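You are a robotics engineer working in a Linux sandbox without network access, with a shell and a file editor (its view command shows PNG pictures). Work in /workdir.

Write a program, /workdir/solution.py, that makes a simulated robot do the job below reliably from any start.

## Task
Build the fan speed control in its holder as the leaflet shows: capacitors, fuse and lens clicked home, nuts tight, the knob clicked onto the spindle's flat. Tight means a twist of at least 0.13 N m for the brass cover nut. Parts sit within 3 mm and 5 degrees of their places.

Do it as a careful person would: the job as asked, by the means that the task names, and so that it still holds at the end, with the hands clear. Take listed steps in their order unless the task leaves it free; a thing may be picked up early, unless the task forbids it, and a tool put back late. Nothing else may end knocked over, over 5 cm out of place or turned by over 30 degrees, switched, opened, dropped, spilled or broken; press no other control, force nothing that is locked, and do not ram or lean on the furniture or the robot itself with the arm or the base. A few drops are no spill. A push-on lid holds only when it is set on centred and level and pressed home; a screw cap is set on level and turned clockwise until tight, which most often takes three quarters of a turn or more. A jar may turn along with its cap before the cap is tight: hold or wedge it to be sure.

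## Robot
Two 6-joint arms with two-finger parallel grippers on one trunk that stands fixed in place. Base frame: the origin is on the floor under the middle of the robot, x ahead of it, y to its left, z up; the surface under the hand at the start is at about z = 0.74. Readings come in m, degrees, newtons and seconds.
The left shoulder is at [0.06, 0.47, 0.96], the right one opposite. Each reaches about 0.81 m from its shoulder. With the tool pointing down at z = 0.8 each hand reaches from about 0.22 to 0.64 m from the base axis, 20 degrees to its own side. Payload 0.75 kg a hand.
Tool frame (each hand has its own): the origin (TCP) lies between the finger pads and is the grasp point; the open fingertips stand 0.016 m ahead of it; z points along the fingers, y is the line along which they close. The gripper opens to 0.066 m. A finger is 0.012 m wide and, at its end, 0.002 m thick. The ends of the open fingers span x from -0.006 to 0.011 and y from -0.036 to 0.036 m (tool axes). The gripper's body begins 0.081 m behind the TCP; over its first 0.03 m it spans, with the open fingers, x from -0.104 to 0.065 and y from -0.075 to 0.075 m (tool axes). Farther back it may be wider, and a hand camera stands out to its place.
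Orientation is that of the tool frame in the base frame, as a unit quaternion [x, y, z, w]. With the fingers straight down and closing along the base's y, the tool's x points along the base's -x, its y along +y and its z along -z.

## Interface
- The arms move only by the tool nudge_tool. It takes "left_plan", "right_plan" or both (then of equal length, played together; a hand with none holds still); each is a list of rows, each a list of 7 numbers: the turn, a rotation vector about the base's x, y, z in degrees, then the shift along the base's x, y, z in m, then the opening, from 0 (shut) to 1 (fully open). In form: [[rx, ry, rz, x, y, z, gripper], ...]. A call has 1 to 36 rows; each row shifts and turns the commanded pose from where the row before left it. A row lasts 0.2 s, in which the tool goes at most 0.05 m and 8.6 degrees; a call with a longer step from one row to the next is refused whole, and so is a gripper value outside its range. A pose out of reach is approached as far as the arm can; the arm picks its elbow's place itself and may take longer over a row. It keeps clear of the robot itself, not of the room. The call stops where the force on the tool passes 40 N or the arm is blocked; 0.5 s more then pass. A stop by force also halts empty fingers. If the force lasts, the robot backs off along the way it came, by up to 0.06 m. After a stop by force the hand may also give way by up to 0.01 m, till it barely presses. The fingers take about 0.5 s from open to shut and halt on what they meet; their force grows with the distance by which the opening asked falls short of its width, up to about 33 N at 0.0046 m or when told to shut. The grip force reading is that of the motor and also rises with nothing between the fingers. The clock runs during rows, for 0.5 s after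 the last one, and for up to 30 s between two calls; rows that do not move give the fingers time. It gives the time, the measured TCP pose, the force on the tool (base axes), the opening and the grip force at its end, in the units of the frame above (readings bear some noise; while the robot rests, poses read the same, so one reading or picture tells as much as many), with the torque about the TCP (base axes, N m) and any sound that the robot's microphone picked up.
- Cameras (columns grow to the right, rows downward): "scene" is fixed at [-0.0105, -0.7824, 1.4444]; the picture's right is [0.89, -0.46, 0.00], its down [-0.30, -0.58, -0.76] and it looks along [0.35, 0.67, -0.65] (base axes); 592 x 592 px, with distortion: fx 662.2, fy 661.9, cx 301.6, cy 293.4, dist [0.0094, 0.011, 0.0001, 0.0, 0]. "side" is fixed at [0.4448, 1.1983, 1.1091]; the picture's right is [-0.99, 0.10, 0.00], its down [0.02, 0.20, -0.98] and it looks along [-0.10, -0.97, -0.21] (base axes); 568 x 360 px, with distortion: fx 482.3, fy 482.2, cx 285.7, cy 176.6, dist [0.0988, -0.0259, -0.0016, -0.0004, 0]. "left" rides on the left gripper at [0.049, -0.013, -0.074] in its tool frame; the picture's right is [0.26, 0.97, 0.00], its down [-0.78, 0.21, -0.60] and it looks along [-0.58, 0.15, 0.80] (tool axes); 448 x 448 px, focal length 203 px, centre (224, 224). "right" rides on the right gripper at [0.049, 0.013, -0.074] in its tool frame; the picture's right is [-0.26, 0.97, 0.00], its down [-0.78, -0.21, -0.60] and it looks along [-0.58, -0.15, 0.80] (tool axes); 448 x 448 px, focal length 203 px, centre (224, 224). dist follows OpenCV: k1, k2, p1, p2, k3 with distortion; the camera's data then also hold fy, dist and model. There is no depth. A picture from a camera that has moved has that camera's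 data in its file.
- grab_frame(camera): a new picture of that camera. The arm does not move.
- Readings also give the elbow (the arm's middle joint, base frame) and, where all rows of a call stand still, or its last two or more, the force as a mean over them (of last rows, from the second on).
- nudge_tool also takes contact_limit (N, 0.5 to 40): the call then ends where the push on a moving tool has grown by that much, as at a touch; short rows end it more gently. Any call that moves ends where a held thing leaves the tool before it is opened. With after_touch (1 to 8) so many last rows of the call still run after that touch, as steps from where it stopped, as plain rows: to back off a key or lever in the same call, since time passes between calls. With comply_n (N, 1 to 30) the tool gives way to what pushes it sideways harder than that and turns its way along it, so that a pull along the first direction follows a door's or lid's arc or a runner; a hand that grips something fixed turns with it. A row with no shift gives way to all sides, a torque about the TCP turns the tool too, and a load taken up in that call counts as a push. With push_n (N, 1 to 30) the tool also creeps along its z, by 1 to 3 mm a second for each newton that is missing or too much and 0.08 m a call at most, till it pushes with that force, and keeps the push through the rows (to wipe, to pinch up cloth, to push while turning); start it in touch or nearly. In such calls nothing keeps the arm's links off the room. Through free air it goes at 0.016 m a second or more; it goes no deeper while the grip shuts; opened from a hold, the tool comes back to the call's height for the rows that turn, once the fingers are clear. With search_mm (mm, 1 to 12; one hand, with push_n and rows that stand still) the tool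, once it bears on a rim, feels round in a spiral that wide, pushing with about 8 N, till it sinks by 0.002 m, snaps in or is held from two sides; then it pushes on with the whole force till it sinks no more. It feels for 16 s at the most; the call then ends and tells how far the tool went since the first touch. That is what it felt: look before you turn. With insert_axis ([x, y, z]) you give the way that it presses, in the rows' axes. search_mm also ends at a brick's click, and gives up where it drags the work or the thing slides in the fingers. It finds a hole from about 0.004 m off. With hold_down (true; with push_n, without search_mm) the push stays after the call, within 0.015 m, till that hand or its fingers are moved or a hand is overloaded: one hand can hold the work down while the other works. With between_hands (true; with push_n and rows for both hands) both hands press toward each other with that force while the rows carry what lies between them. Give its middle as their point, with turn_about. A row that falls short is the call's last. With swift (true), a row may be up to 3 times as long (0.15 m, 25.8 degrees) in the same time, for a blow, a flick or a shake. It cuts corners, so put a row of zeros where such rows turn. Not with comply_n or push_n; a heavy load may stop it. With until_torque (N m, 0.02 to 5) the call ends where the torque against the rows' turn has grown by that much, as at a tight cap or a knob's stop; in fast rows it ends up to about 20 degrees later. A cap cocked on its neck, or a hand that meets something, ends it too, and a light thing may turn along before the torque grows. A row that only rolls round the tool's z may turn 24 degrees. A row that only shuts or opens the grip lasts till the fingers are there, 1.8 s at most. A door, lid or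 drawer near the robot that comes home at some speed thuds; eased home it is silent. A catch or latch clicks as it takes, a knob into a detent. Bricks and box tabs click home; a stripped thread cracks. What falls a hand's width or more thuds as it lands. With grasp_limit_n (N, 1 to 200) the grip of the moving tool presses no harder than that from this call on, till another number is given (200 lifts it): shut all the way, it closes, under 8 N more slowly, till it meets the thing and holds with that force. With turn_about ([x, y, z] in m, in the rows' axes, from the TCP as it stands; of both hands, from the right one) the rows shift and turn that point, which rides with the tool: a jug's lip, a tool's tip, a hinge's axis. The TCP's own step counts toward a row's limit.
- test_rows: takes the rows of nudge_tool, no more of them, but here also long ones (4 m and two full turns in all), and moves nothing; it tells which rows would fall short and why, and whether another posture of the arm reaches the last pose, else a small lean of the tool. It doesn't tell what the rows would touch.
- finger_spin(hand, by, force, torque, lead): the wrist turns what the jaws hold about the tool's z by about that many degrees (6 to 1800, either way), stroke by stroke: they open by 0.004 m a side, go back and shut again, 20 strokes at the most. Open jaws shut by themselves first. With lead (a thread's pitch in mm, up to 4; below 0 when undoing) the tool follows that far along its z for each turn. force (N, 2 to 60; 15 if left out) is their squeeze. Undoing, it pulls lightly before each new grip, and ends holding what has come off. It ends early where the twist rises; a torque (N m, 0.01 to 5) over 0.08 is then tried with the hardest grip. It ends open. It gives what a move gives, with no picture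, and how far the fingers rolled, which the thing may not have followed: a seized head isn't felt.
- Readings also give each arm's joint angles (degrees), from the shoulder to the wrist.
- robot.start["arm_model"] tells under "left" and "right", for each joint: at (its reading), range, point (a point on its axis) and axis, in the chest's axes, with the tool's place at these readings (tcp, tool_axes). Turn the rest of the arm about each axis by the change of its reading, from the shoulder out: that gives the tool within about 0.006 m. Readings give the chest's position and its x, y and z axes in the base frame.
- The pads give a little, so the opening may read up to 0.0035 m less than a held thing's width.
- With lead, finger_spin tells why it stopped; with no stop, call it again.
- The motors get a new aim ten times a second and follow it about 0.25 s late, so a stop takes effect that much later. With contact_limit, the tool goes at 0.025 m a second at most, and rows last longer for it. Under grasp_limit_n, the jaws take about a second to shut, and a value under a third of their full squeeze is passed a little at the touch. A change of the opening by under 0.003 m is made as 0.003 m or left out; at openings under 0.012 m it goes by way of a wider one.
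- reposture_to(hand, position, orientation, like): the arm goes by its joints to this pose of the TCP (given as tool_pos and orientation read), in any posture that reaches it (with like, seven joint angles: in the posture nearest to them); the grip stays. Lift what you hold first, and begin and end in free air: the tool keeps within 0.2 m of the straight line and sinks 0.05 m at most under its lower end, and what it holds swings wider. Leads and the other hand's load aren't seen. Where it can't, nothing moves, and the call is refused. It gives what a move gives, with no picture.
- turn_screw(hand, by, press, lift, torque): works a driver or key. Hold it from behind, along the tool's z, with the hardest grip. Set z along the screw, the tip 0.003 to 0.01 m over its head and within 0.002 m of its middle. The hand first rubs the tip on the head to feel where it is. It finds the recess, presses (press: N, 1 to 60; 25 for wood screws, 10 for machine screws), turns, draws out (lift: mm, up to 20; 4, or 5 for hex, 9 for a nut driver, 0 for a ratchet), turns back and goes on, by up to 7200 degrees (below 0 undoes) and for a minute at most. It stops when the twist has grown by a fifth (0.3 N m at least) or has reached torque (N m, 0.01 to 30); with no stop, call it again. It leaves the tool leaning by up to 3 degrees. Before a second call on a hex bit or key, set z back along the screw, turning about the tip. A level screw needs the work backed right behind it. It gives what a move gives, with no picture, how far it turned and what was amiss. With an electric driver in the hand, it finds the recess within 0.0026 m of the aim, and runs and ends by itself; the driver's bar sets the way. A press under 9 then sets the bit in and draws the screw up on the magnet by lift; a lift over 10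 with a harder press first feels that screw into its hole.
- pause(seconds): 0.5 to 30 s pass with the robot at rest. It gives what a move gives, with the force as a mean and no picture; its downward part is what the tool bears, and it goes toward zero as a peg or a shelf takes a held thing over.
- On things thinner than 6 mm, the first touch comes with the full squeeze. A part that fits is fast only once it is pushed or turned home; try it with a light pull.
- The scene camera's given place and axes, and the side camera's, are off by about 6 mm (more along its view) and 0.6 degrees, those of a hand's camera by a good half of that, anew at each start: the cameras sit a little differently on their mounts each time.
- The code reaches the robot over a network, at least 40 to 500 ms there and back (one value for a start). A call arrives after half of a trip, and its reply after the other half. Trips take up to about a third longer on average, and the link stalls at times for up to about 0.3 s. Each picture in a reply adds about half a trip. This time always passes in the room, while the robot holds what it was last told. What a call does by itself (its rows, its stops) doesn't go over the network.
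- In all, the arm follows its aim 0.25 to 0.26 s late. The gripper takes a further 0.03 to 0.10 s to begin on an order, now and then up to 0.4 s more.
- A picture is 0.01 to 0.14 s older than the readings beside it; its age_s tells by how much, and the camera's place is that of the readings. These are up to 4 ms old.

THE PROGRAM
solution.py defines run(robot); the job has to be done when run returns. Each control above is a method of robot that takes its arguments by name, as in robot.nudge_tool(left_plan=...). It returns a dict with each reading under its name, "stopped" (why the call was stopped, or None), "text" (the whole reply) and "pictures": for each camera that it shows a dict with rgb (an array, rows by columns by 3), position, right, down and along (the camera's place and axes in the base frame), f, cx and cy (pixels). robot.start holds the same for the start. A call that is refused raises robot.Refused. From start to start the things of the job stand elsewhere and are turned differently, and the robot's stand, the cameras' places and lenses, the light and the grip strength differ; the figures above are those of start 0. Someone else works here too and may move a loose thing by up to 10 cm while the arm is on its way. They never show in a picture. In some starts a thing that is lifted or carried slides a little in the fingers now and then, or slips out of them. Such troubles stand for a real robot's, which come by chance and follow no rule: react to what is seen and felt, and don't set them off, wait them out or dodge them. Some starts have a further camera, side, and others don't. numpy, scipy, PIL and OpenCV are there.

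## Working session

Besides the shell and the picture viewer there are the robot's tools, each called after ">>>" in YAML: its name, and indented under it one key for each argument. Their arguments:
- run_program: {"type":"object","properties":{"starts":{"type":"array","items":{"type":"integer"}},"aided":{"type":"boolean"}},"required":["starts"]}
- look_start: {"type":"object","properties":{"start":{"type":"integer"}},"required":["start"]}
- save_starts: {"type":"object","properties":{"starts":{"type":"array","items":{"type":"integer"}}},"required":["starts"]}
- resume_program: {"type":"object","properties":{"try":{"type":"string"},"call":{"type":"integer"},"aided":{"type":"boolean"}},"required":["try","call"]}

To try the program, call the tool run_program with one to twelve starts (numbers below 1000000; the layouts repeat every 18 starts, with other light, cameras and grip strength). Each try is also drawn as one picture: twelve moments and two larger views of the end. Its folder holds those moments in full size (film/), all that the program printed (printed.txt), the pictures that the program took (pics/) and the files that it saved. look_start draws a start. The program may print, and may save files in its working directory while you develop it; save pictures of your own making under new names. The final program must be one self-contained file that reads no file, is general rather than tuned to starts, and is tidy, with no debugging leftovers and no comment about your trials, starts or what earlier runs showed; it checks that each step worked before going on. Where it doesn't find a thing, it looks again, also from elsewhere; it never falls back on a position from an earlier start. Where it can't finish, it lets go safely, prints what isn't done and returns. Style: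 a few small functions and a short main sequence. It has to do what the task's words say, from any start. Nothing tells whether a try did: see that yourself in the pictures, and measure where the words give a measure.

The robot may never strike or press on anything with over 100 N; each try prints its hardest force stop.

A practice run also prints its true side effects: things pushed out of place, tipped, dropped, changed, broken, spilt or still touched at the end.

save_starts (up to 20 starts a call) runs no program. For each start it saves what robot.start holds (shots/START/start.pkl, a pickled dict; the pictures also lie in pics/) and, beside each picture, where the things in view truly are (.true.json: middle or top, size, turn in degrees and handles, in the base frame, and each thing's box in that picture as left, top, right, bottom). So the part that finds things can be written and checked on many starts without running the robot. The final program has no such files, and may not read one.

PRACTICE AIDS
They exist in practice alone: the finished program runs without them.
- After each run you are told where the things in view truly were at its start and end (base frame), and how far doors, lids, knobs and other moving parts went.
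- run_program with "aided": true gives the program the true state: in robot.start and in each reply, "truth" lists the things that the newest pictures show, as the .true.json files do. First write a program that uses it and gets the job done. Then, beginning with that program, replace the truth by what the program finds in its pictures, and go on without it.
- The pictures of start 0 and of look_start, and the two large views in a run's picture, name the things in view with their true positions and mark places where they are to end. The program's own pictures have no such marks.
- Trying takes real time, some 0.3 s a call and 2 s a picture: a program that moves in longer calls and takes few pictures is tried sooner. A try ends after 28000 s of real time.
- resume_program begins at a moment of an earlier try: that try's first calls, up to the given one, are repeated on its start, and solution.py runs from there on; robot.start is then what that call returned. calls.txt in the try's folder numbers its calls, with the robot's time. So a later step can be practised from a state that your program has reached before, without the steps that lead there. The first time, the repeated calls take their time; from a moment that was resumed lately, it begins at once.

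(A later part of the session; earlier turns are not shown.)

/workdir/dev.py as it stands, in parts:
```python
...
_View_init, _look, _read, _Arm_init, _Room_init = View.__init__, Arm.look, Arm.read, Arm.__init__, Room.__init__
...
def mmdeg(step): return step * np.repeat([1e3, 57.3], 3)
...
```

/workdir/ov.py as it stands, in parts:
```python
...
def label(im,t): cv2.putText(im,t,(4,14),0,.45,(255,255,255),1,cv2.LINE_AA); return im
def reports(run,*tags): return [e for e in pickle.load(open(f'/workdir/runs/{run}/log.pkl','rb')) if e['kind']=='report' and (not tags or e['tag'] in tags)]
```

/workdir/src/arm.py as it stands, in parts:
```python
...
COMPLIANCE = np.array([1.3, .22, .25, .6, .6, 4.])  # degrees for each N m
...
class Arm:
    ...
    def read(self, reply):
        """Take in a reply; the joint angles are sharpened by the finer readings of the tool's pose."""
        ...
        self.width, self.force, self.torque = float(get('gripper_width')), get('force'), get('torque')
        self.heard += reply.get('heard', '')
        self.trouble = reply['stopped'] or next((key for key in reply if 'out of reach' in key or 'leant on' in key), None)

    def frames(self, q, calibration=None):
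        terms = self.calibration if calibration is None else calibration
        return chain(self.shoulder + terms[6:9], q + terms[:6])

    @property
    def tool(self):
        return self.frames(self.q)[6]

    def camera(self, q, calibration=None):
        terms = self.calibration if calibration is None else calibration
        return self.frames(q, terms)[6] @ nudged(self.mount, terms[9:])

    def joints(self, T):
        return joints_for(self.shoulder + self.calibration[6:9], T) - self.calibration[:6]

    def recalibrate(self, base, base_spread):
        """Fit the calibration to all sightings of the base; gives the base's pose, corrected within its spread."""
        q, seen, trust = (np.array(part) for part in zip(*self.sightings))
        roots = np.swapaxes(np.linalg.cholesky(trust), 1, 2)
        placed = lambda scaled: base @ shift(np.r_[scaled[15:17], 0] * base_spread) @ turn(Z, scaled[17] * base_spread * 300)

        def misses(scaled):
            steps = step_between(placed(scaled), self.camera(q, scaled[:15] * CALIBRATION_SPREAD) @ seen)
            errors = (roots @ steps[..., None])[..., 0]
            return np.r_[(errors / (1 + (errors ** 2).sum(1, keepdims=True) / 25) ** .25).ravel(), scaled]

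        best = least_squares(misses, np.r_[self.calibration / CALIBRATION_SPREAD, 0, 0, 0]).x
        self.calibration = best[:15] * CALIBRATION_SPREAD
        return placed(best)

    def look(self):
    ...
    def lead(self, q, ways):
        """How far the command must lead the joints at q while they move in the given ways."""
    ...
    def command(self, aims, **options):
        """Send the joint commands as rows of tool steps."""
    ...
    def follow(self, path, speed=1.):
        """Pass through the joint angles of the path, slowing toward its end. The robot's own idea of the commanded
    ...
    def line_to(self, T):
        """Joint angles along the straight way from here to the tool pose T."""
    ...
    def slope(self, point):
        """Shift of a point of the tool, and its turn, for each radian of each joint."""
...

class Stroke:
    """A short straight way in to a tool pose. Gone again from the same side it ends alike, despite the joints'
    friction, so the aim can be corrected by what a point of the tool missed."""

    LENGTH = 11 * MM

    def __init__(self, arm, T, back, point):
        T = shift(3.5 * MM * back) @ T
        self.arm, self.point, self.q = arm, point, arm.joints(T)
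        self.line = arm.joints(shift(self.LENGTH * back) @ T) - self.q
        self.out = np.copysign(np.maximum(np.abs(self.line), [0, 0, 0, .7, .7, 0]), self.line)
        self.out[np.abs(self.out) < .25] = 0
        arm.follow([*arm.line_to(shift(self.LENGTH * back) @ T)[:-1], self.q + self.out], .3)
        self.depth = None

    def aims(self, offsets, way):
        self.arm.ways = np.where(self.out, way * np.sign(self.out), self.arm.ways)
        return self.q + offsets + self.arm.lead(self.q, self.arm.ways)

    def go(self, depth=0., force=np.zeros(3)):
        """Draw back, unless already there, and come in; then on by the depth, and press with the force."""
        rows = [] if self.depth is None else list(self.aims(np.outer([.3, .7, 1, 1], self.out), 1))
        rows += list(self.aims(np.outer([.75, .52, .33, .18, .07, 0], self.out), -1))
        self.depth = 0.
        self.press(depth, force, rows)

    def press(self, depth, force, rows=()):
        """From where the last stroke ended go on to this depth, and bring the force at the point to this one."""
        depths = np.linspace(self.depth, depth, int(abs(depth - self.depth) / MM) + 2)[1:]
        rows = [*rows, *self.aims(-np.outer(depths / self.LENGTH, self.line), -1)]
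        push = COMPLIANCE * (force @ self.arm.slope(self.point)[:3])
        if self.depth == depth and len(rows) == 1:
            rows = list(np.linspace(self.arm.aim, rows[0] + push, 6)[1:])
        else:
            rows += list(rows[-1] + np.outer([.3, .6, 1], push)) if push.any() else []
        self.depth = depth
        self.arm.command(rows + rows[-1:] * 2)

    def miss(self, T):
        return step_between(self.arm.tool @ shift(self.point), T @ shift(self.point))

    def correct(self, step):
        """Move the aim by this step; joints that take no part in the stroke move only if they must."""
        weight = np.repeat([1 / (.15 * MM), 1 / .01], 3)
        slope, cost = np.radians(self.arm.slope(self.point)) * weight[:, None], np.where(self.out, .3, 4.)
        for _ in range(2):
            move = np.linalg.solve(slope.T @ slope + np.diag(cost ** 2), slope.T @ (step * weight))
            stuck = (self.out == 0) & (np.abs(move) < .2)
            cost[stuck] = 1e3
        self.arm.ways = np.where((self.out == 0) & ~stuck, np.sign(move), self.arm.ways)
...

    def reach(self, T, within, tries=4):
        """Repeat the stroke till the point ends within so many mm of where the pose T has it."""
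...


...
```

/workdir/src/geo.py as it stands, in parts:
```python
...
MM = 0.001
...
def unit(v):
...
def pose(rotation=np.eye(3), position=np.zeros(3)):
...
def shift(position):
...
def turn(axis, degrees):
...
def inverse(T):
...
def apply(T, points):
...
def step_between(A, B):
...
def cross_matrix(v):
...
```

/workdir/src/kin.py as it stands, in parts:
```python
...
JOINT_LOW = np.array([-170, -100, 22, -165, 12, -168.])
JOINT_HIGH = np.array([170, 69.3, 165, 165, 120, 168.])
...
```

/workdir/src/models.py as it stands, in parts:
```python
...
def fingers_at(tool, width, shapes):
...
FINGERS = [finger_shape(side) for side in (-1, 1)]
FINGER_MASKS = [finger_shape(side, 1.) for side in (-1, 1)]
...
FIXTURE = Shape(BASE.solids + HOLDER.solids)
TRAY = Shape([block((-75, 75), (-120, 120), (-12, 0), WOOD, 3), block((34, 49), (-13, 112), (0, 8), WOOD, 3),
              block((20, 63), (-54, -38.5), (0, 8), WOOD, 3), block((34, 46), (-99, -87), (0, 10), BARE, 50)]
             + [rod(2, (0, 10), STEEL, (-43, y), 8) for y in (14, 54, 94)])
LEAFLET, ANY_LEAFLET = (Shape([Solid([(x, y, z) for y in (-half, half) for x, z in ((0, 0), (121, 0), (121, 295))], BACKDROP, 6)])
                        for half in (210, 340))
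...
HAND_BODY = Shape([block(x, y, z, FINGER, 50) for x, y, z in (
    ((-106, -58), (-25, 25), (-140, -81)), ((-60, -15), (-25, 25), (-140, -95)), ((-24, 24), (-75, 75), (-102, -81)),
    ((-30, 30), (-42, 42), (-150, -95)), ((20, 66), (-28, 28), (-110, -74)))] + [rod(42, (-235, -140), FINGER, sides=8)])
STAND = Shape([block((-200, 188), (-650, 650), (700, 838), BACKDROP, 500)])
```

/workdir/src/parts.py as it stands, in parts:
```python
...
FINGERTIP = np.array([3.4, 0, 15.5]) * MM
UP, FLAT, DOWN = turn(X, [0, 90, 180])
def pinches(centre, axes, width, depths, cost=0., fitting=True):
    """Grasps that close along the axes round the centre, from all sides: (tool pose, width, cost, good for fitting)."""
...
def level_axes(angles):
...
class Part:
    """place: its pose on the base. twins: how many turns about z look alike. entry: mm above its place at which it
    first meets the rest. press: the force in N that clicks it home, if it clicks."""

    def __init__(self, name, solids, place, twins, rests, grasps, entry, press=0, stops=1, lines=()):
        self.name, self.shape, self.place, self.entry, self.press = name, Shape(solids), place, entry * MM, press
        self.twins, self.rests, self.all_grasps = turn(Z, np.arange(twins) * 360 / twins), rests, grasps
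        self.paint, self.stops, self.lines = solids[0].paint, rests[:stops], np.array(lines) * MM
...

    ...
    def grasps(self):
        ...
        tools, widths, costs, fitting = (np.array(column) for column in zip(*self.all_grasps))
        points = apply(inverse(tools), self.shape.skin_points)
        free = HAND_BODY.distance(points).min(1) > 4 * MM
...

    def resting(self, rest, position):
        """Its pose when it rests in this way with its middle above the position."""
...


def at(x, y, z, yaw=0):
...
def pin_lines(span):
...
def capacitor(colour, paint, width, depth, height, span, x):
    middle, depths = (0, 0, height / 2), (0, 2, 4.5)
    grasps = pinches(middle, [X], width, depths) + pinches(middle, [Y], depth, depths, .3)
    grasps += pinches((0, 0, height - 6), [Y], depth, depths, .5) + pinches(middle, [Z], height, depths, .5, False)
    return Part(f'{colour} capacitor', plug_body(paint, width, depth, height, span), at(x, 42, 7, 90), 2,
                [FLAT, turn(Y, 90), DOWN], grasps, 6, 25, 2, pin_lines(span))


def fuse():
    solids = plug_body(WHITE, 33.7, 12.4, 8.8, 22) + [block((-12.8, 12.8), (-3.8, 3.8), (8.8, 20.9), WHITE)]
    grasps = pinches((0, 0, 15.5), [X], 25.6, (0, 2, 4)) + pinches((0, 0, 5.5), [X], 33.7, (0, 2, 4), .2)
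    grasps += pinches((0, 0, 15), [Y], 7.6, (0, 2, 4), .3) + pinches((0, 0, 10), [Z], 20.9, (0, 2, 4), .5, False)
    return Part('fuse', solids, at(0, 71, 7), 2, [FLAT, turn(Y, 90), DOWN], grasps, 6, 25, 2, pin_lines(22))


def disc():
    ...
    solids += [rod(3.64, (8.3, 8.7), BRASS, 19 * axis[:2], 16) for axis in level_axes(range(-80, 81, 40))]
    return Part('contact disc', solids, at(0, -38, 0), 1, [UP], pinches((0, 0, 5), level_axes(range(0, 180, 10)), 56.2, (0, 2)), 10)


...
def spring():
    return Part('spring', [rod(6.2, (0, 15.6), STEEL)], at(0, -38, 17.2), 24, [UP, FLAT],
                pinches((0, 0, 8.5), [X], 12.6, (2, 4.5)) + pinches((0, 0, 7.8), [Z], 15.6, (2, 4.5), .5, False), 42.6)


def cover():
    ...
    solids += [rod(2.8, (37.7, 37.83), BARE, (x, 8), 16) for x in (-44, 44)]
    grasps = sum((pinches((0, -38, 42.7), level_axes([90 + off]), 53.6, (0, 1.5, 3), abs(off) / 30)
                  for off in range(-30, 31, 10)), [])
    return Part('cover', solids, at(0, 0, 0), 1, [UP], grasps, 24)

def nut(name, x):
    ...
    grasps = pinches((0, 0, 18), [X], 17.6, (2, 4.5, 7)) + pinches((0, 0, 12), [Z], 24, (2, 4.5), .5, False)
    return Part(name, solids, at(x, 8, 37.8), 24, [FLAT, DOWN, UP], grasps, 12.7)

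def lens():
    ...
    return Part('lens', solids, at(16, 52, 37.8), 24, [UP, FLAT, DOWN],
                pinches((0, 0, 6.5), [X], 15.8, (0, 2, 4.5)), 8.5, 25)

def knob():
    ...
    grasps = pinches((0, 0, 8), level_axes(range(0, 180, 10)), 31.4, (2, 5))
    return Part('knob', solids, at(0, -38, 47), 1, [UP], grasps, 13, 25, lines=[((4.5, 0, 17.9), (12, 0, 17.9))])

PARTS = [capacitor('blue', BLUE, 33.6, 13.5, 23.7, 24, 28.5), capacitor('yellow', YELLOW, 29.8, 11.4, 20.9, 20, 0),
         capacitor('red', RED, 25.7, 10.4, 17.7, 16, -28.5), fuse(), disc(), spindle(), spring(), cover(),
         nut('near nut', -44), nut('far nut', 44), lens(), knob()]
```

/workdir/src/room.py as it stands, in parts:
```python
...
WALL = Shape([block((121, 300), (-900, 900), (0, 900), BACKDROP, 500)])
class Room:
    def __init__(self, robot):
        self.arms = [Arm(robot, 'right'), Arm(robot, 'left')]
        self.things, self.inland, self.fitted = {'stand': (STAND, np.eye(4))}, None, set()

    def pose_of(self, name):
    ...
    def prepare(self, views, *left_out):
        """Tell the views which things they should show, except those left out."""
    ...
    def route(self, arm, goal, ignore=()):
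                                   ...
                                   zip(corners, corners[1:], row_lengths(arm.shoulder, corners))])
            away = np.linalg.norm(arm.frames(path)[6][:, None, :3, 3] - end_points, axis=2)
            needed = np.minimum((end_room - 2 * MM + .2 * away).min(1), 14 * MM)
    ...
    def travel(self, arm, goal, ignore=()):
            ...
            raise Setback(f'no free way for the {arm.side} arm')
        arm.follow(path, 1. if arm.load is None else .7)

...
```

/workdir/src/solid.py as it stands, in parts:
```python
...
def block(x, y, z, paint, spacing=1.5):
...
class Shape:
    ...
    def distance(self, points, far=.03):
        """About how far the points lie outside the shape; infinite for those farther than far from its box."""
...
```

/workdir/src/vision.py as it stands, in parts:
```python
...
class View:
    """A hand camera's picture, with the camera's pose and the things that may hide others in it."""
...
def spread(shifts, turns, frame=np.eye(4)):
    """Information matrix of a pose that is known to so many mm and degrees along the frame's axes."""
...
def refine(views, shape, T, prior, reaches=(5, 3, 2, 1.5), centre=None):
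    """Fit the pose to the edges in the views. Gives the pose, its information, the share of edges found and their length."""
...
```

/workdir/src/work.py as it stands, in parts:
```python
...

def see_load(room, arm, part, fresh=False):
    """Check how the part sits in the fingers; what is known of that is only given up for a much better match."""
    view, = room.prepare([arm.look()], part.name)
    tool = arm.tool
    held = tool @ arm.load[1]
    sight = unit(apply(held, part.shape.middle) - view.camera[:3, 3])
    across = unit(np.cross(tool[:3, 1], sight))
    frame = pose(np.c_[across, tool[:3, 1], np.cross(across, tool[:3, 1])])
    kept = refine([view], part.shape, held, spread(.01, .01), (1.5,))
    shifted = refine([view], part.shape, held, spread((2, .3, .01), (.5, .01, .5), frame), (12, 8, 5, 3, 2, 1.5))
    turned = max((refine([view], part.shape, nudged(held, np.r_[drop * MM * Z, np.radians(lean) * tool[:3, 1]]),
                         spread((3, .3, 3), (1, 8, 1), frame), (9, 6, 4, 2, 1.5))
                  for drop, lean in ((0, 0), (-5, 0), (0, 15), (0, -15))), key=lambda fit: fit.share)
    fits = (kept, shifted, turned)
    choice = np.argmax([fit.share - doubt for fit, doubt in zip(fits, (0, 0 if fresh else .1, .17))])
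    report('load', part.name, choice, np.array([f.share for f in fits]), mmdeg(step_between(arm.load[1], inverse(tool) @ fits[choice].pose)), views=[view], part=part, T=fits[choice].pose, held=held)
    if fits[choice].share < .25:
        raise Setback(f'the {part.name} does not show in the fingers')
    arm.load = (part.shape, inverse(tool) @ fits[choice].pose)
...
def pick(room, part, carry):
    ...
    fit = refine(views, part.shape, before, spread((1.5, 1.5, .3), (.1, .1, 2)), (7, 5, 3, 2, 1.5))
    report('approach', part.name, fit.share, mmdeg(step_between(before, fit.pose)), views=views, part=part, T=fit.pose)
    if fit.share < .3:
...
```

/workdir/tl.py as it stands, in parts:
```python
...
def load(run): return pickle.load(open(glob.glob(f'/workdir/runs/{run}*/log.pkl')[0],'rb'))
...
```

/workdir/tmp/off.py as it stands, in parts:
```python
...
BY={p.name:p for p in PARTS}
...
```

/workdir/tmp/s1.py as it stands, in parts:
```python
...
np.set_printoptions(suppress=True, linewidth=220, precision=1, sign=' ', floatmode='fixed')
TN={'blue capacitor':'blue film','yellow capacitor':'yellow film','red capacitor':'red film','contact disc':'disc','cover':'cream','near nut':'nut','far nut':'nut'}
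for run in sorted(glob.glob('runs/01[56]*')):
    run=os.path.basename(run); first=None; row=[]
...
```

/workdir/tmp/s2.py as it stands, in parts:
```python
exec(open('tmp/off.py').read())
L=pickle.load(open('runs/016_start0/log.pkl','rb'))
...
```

```bash
cd /workdir && grep "moved\|sweep" runs/016_start6/printed.txt | cut -c1-90 | awk 'NR%3==1 || /sweep/'; ./py tmp/c2.py 016_start6 1575 1595 | cut -c1-200
```

```text
  645 sweep right 150 h120 t0 low h-25 t0 low
  722 moved 146.0 [ 1.05  0.18  0.83  0.05 -0.44  0.24]
  778 moved 139.0 [ 0.01  0.44  1.52 -0.32 -0.27  0.3 ]
  834 moved 144.0 [-0.39 -0.56  2.46 -0.42 -0.09  0.42]
  890 moved 149.0 [ 0.28 -0.67  0.24 -0.4  -0.57  0.23]
  946 moved 133.0 [ 0.77  0.38  2.89 -0.57 -0.15  0.18]
 1003 moved 5.0 [ 1.05  0.48  1.73 -0.37 -0.18  0.22]
 1058 moved 2.0 [ 0.86  0.07  1.53 -0.38 -0.33  0.61]
 1113 moved 2.0 [ 0.04  0.14  0.38 -0.59 -0.6   0.21]
 1207 sweep right 140 h110 t25 low h-25 t25 low
 1265 moved 133.0 [-0.25  0.17  1.36  0.14  0.78  0.35]
 1323 moved 136.0 [ 0.64  1.62  1.32 -0.02  0.7  -0.26]
 1381 moved 135.0 [ 0.58  1.29  0.36  0.13  0.99 -0.33]
 1439 moved 126.0 [ 0.72  0.59  0.28  0.33  0.73 -0.23]
 1496 moved 134.0 [ 0.21  0.84  0.34  0.24  0.6  -0.29]
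 1554 moved 48.0 [-0.18  2.27  0.56  0.19  0.79 -0.46]
 1611 moved 2.0 [-1.47  1.91  1.    0.2   0.44 -0.68]
 1667 moved 4.0 [-2.63  1.42 -0.41  0.46 -0.27  0.72]
1575.0 r dq [-0.03  0.43 -0.76  0.05  0.54  0.03] da [ 0.00  0.00 -0.12  0.00  0.00  0.00] a-q [-0.18 -1.21 -0.05 -0.08 -0.73 -0.87] dx [ 0.15  0.11 -0.40]
1582.8 r dq [ 14.93  -3.57   7.29 -51.43  -6.57 157.75] da [ 0.00  0.00  0.00  0.00  0.00  0.00] a-q [ -15.11    2.36   -7.34   51.34    5.85 -158.62] dx [ 4.62 -3.11 -0.19]
1584.2 r dq [ 0.35  2.77 -5.43 -0.38  4.86  4.18] da [ 16.04   0.35  -0.28 -51.42   0.07 161.96] a-q [ 0.58 -0.06 -2.19  0.30  1.06 -0.83] dx [-0.43 -0.02  0.08]
1585.6 r dq [ 0.45  0.01  0.02  0.04 -0.03 -0.00] da [-0.02 -0.23  0.67 -0.28 -0.34  0.33] a-q [ 0.11 -0.30 -1.54 -0.02  0.75 -0.50] dx [-3.38  3.58 -0.28]
1592.0 r dq [ -15.61    1.09   -2.55   51.50    1.96 -161.73] da [ -16.03   -0.07   -0.35   51.70    0.29 -162.30] a-q [-0.31 -1.45  0.67  0.18 -0.91 -1.07] dx [-0.27  0.51  0.58]
nut
1593.8 r dq [-0.00  0.31 -0.55  0.11  0.46 -0.02] da [ 0.00  0.66 -1.48  0.00  0.62  0.00] a-q [-0.30 -1.09 -0.27  0.07 -0.75 -1.05] dx [-0.40  0.25 -0.20]
[-17.08 -25.19 121.50   3.81  85.43   2.28]
```

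```bash
cd /workdir && cp -r src src_016 && python - <<'E'
import re
def sub(f,a,b):
    s=open(f).read(); assert s.count(a)==1,(f,a,s.count(a)); open(f,'w').write(s.replace(a,b))
s=open('src/arm.py').read()
i,j=s.index('class Stroke:'),s.index('    def miss(self, T):')
s=s[:i]+'''class Stroke:
    """A short way straight down to a tool pose. Gone again it ends much alike, despite the joints' friction,
    so the aim can be corrected by what a point of the tool missed."""

    LENGTH = 11 * MM

    def __init__(self, arm, T, point):
        self.arm, self.point, self.end = arm, point, shift(3.5 * MM * Z) @ T
        self.q, self.depth = arm.joints(self.end), None
        line = self.offsets([-self.LENGTH])[0]
        self.out = np.copysign(np.maximum(np.abs(line), [0, 0, 0, .7, .7, 0]), line)
        self.out[np.abs(self.out) < .25] = 0
        arm.follow([*arm.line_to(shift(self.LENGTH * Z) @ self.end)[:-1], self.q + self.out], .3)

    def offsets(self, depths):
        return self.arm.joints(shift(-np.outer(depths, Z)) @ self.end) - self.arm.joints(self.end)

    def aims(self, offsets, way):
        self.arm.ways = np.where(self.out, way * np.sign(self.out), self.arm.ways)
        return self.q + offsets + self.arm.lead(self.q, self.arm.ways)

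    def go(self, depth=0., force=0.):
        """Draw back, unless already there, and come in; then on by the depth, and press with the force."""
        rows = []
        if self.depth is not None:
            rows += list(self.aims(self.offsets(np.arange(self.depth, 0, -3 * MM)), 1)) if self.depth else []
            rows += list(self.aims(np.outer([.3, .7, 1, 1], self.out), 1))
        rows += list(self.aims(np.outer([.75, .52, .33, .18, .07, 0], self.out), -1))
        self.depth = 0.
        self.press(depth, force, rows)

    def press(self, depth, force, rows=()):
        """From where the last stroke ended go on to this depth, and bring the downward force to this one."""
        push = -COMPLIANCE * force * self.arm.slope(self.point)[2]
        if rows:
            rows = [*rows, *self.aims(self.offsets(np.linspace(0, depth, int(depth / MM) + 2)[1:]), -1)]
            rows += list(rows[-1] + np.outer([.3, .6, 1], push)) if force else []
        else:
            rows = list(np.linspace(self.arm.aim, self.aims(self.offsets([depth]), -1)[0] + push, 6)[1:])
        self.depth = depth
        self.arm.command(rows + rows[-1:] * 2)

'''+s[j:]
s=s.replace('def reach(self, T, within, tries=4):','def reach(self, T, within, tries=5):')
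open('src/arm.py','w').write(s)

s=open('src/parts.py').read()
s=s.replace('''    first meets the rest. press: the force in N that clicks it home, if it clicks."""

    def __init__(self, name, solids, place, twins, rests, grasps, entry, press=0, stops=1, lines=()):
        self.name, self.shape, self.place, self.entry, self.press = name, Shape(solids), place, entry * MM, press
''','''    first meets the rest. slack: mm above its place at which it may be let go. clicks: whether it must click home.
    stops: how many of its ways to rest it may be put down in. lines: thin features that tell how it is turned."""

    def __init__(self, name, solids, place, twins, rests, grasps, entry, slack=2.5, clicks=False, stops=1, lines=()):
        self.name, self.shape, self.place, self.clicks = name, Shape(solids), place, clicks
        self.entry, self.slack = entry * MM, slack * MM
''')
i,j=s.index('        points = apply(inverse(tools), self.shape.skin_points)'),s.index('    def resting(')
s=s[:i]+'''        points = apply(inverse(tools), np.r_[self.shape.skin_points, self.shape.corners])
        gaps = []
        for finger, side in zip(FINGERS, (-1, 1)):
            opened = side * (widths[:, None, None] / 2 + 3 * MM) * Y
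            gaps += [finger.distance(points - opened, 3 * MM).min(1),
                     self.shape.distance(apply(tools, finger.corners + opened), 3 * MM).min(1)]
        gap = np.min(gaps, 0) / MM
        free = (HAND_BODY.distance(points).min(1) > 4 * MM) & (gap > 1.5)
        return tools[free], widths[free], (costs + 1.2 * (2.8 - gap).clip(0))[free], fitting[free]

'''+s[j:]
s=s.replace('''    middle, depths = (0, 0, height / 2), (0, 2, 4.5)
    grasps = pinches(middle, [X], width, depths) + pinches(middle, [Y], depth, depths, .3)
    grasps += pinches((0, 0, height - 6), [Y], depth, depths, .5) + pinches(middle, [Z], height, depths, .5, False)
''','''    low, high, depths = (0, 0, 7.5), (0, 0, height - 6), (0, 2)
    grasps = pinches(low, [X], width, depths) + pinches(high, [X], width, depths, .7)
    grasps += pinches(low, [Y], depth, (0, 2, 4.5), -.3) + pinches(high, [Y], depth, (0, 2, 4.5))
    grasps += pinches((0, 0, height / 2), [Z], height, depths, .7, False)
''')
s=s.replace("grasps, 6, 25, 2, pin_lines(span))","grasps, 6, clicks=True, stops=2, lines=pin_lines(span))")
s=s.replace('''    grasps = pinches((0, 0, 15.5), [X], 25.6, (0, 2, 4)) + pinches((0, 0, 5.5), [X], 33.7, (0, 2, 4), .2)
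    grasps += pinches((0, 0, 15), [Y], 7.6, (0, 2, 4), .3) + pinches((0, 0, 10), [Z], 20.9, (0, 2, 4), .5, False)
    return Part('fuse', solids, at(0, 71, 7), 2, [FLAT, turn(Y, 90), DOWN], grasps, 6, 25, 2, pin_lines(22))''',
'''    grasps = pinches((0, 0, 5), [X], 33.7, (0, 2)) + pinches((0, 0, 15.5), [X], 25.6, (0, 2), .8)
    grasps += pinches((0, 0, 15.5), [Y], 7.6, (0, 2, 4)) + pinches((0, 0, 10), [Z], 20.9, (0, 2), .7, False)
    return Part('fuse', solids, at(0, 71, 7), 2, [FLAT, turn(Y, 90), DOWN], grasps, 6, clicks=True, lines=pin_lines(22))''')
s=s.replace("(2, 4.5), .5, False), 42.6)","(2, 4.5), .5, False), 42.6, 20)")
s=s.replace('''    grasps = sum((pinches((0, -38, 42.7), level_axes([90 + off]), 53.6, (0, 1.5, 3), abs(off) / 30)
                  for off in range(-30, 31, 10)), [])''','''    grasps = sum((pinches((0, -38, height), level_axes([90 + off]), 53.6, [1], abs(off) / 30 + (height - 41) / 4)
                  for off in range(-30, 31, 10) for height in (41.5, 42.5, 43.5, 44.5)), [])''')
s=s.replace("[FLAT, DOWN, UP], grasps, 12.7)","[FLAT, DOWN, UP], grasps, 12.7, 7)")
s=s.replace("(0, 2, 4.5)), 8.5, 25)","(0, 2, 4.5)), 8.5, clicks=True)")
s=s.replace("grasps, 13, 25, lines=","grasps, 13, clicks=True, lines=")
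open('src/parts.py','w').write(s)

sub('src/room.py','''        self.things, self.inland, self.fitted = {'stand': (STAND, np.eye(4))}, None, set()
''','''        self.things, self.inland = {'stand': (STAND, np.eye(4))}, None
        self.fitted, self.failed_grasps = set(), {part.name: [] for part in PARTS}
''')
sub('src/room.py','''            away = np.linalg''','''            if arm.load_swings:
                path = arm.levelled(path)
                if np.abs(np.diff(path, axis=0)).max() > 15:
                    continue
            away = np.linalg''')
sub('src/room.py','1. if arm.load is None else .7)','1. if arm.load is None else .45 if arm.load_swings else .7)')
sub('src/arm.py','''    def recalibrate(self''','''    @property
    def load_swings(self):
        """Whether the load is large enough to turn in the fingers by its own weight."""
        return self.load is not None and self.load[0].radii.max() > .06

    def levelled(self, path):
        """The path with the load kept as level as the joints allow."""
        tools = self.frames(path)[6]
        ups = (tools @ self.load[1])[:, :3, 2]
        ramp = np.linspace(0, 8, len(path))[:, None]
        upright = Rotation.from_rotvec(np.cross(ups, Z) * np.minimum(ramp, ramp[::-1]).clip(0, 1)).as_matrix()
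        return self.joints(pose(upright @ tools[:, :3, :3], tools[:, :3, 3])).clip(JOINT_LOW, JOINT_HIGH)

    def recalibrate(self''')
E
python - <<'E'
s=open('/workdir/src/work.py').read()
i,j=s.index('def see_load'),s.index("    fits = (kept, shifted, turned)")
s=s[:i]+'''def see_load(room, arm, part, fresh=False):
    """Check how the part sits in the fingers; what is known of that is only given up for a much better match."""
    view, = room.prepare([arm.look()], part.name)
    tool = arm.tool
    held, pinch = tool @ arm.load[1], apply(tool, FINGERTIP)
    across = unit(np.cross(tool[:3, 1], pinch - view.camera[:3, 3]))
    frame = pose(np.c_[across, tool[:3, 1], np.cross(across, tool[:3, 1])])

    def fit(lean, freedom, reaches):
        T = shift(pinch) @ turn(tool[:3, 1], lean) @ shift(-pinch) @ held
        lever = np.block([[np.eye(3), -cross_matrix(pinch - T[:3, 3])], [np.zeros((3, 3)), np.eye(3)]])
        return refine([view], part.shape, T, lever.T @ spread(*freedom, frame) @ lever, reaches)

    kept = fit(0, (.01, .01), (1.5,))
    shifted = fit(0, ((2, .3, .01), (.5, .01, .5)), (12, 8, 5, 3, 2, 1.5))
    turned = max((fit(lean, ((1, .3, .02), (.5, 8, .5)), (9, 6, 4, 2, 1.5)) for lean in (0, 14, -14, 30, -30)),
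                 key=lambda fit: fit.share)
'''+s[j:]
open('/workdir/src/work.py','w').write(s)
E
./mk dev.py; cat > tmp/s3.py <<'E'
exec(open('tmp/off.py').read())
import glob,os
from ov import mkview as _m
np.set_printoptions(suppress=True, linewidth=220, precision=1, sign=' ', floatmode='fixed')
TN={'blue capacitor':'blue film','yellow capacitor':'yellow film','red capacitor':'red film','contact disc':'disc','cover':'cream','near nut':'nut','far nut':'nut'}
SH=dict(base=FIXTURE, tray=TRAY, leaflet=LEAFLET, wall=WALL, stand=STAND, **{p.name: p.shape for p in PARTS})
def report(*a,**k): OUT[:]=a
OUT=[]
class A: pass
def replay(e,held):
    v=e['views'][0]; h=v['hand']; p=BY[e['part']]
    view=View.__new__(View); _View_init(view,v['pic'], v['camera'], fingers_at(h['tool'], h['width'], FINGER_MASKS), v['colour'])
    room=Room.__new__(Room); room.things={n:(SH[n],T) for n,T in e['things'].items() if n in SH}
    a=A(); a.look=lambda: view; a.tool=h['tool']; a.load=(p.shape,held); a.width=h['width']
    try: see_load(room,a,p,fresh=e['fresh'])
    except Setback: pass
    return a.load[1]
rng=np.random.default_rng(0); res=[]
for run in sorted(glob.glob('runs/01[56]*')):
    n=0
    for e in pickle.load(open(run+'/log.pkl','rb')):
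        if e.get('tag')=='approach': n=0
        if e.get('tag')!='load' or n>2: continue
        tool=e['views'][0]['hand']['tool']; p=BY[e['part']]
        if n==0: held=inverse(tool)@e['held']
        e['fresh']=n==0; n+=1
        new=replay(e,held); T=tool@new
        t=min([t for t in e['views'][0]['truth'] if TN.get(p.name,p.name) in t['name']],key=lambda t:np.linalg.norm(t['centre']-T[:3,3]),default={'tilt':-1})
        if OUT[2]==2: print(run[5:],n,p.name[:6],OUT[3]*10,OUT[4],'tilt',t['tilt'],round(np.degrees(np.arccos(T[2,2]))))
        held=new
        if n==2:
            for lean,sl in ((10,0),(-22,0),(0,4)):
                wrong=shift(FINGERTIP+sl*MM*unit(np.array([.8,0,.6])))@turn(Y,lean)@shift(-FINGERTIP)@held
                got=replay(e,wrong); d=mmdeg(step_between(held,got)); res.append((p.name[:4],lean,np.linalg.norm(d[:3]),np.linalg.norm(d[3:])))
for k in (10,-22,0):
    print(k,' '.join('%s:%.0f/%.0f'%(r[0],r[2],r[3]) for r in res if r[1]==k and (r[2]>2 or r[3]>5)), sum(r[1]==k for r in res))
E
time ./py tmp/s3.py
```

```text
1649 solution.py
015_start0 2 blue c [ 6.1  7.2  7.9] [-0.6 -0.1 -0.4 -0.1 -1.4  0.2] tilt 0 1
015_start0 2 yellow [ 4.5  5.4  6.9] [  2.1  -0.9   0.1   0.4 -36.5  -0.7] tilt 90 89
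015_start1 2 fuse [ 4.5  4.5  6.3] [-2.3 -0.0 -1.2 -0.0 -5.7  0.1] tilt 2 6
015_start4 2 yellow [ 3.2  5.6  6.4] [ 1.4 -0.4  0.7  0.3 11.6  0.0] tilt 90 90
016_start0 2 cover [ 1.3  2.5  5.3] [23.1  1.4 21.0  0.3 38.8 -1.7] tilt 40 40
016_start12 2 spring [ 4.9  5.9  6.8] [ 3.1  0.0  2.2  0.0 16.4 -0.0] tilt 1 17
016_start12 3 spring [ 2.6  4.4  5.5] [ -3.1   0.0  -1.1   0.0 -14.8   0.0] tilt 2 0
016_start4 2 yellow [ 4.9  5.4  6.8] [  1.2  -0.4   1.0   0.3 -33.0  -0.2] tilt 90 90
016_start5 2 yellow [ 4.4  4.9  6.5] [-0.1 -0.3 -0.1  0.1 -7.2  0.1] tilt 90 90
016_start9 3 red ca [ 4.9  6.2  7.3] [ 1.8 -0.0  1.4  0.0  7.7 -0.2] tilt 0 8
10 yell:1/10 yell:3/10 red :2/10 blue:2/10 blue:4/10 yell:1/18 yell:2/10 red :3/10 fuse:3/10 spri:1/7 red :1/10 fuse:3/10 spri:1/10 spin:2/10 spri:1/10 yell:0/10 fuse:3/10 blue:4/10 yell:1/6 yell:2/10 spri:1/7 yell:3/10 fuse:3/10 71
-22 blue:13/67 yell:4/22 yell:1/22 yell:2/8 spin:2/9 blue:5/16 yell:1/18 red :2/8 fuse:3/7 blue:2/6 red :9/68 fuse:2/2 spri:4/22 spin:1/5 spri:4/22 yell:0/5 fuse:1/5 71
0 yell:2/17 fuse:2/13 spri:7/27 71
real	2m26.061s
user	2m20.705s
sys	0m4.764s
```

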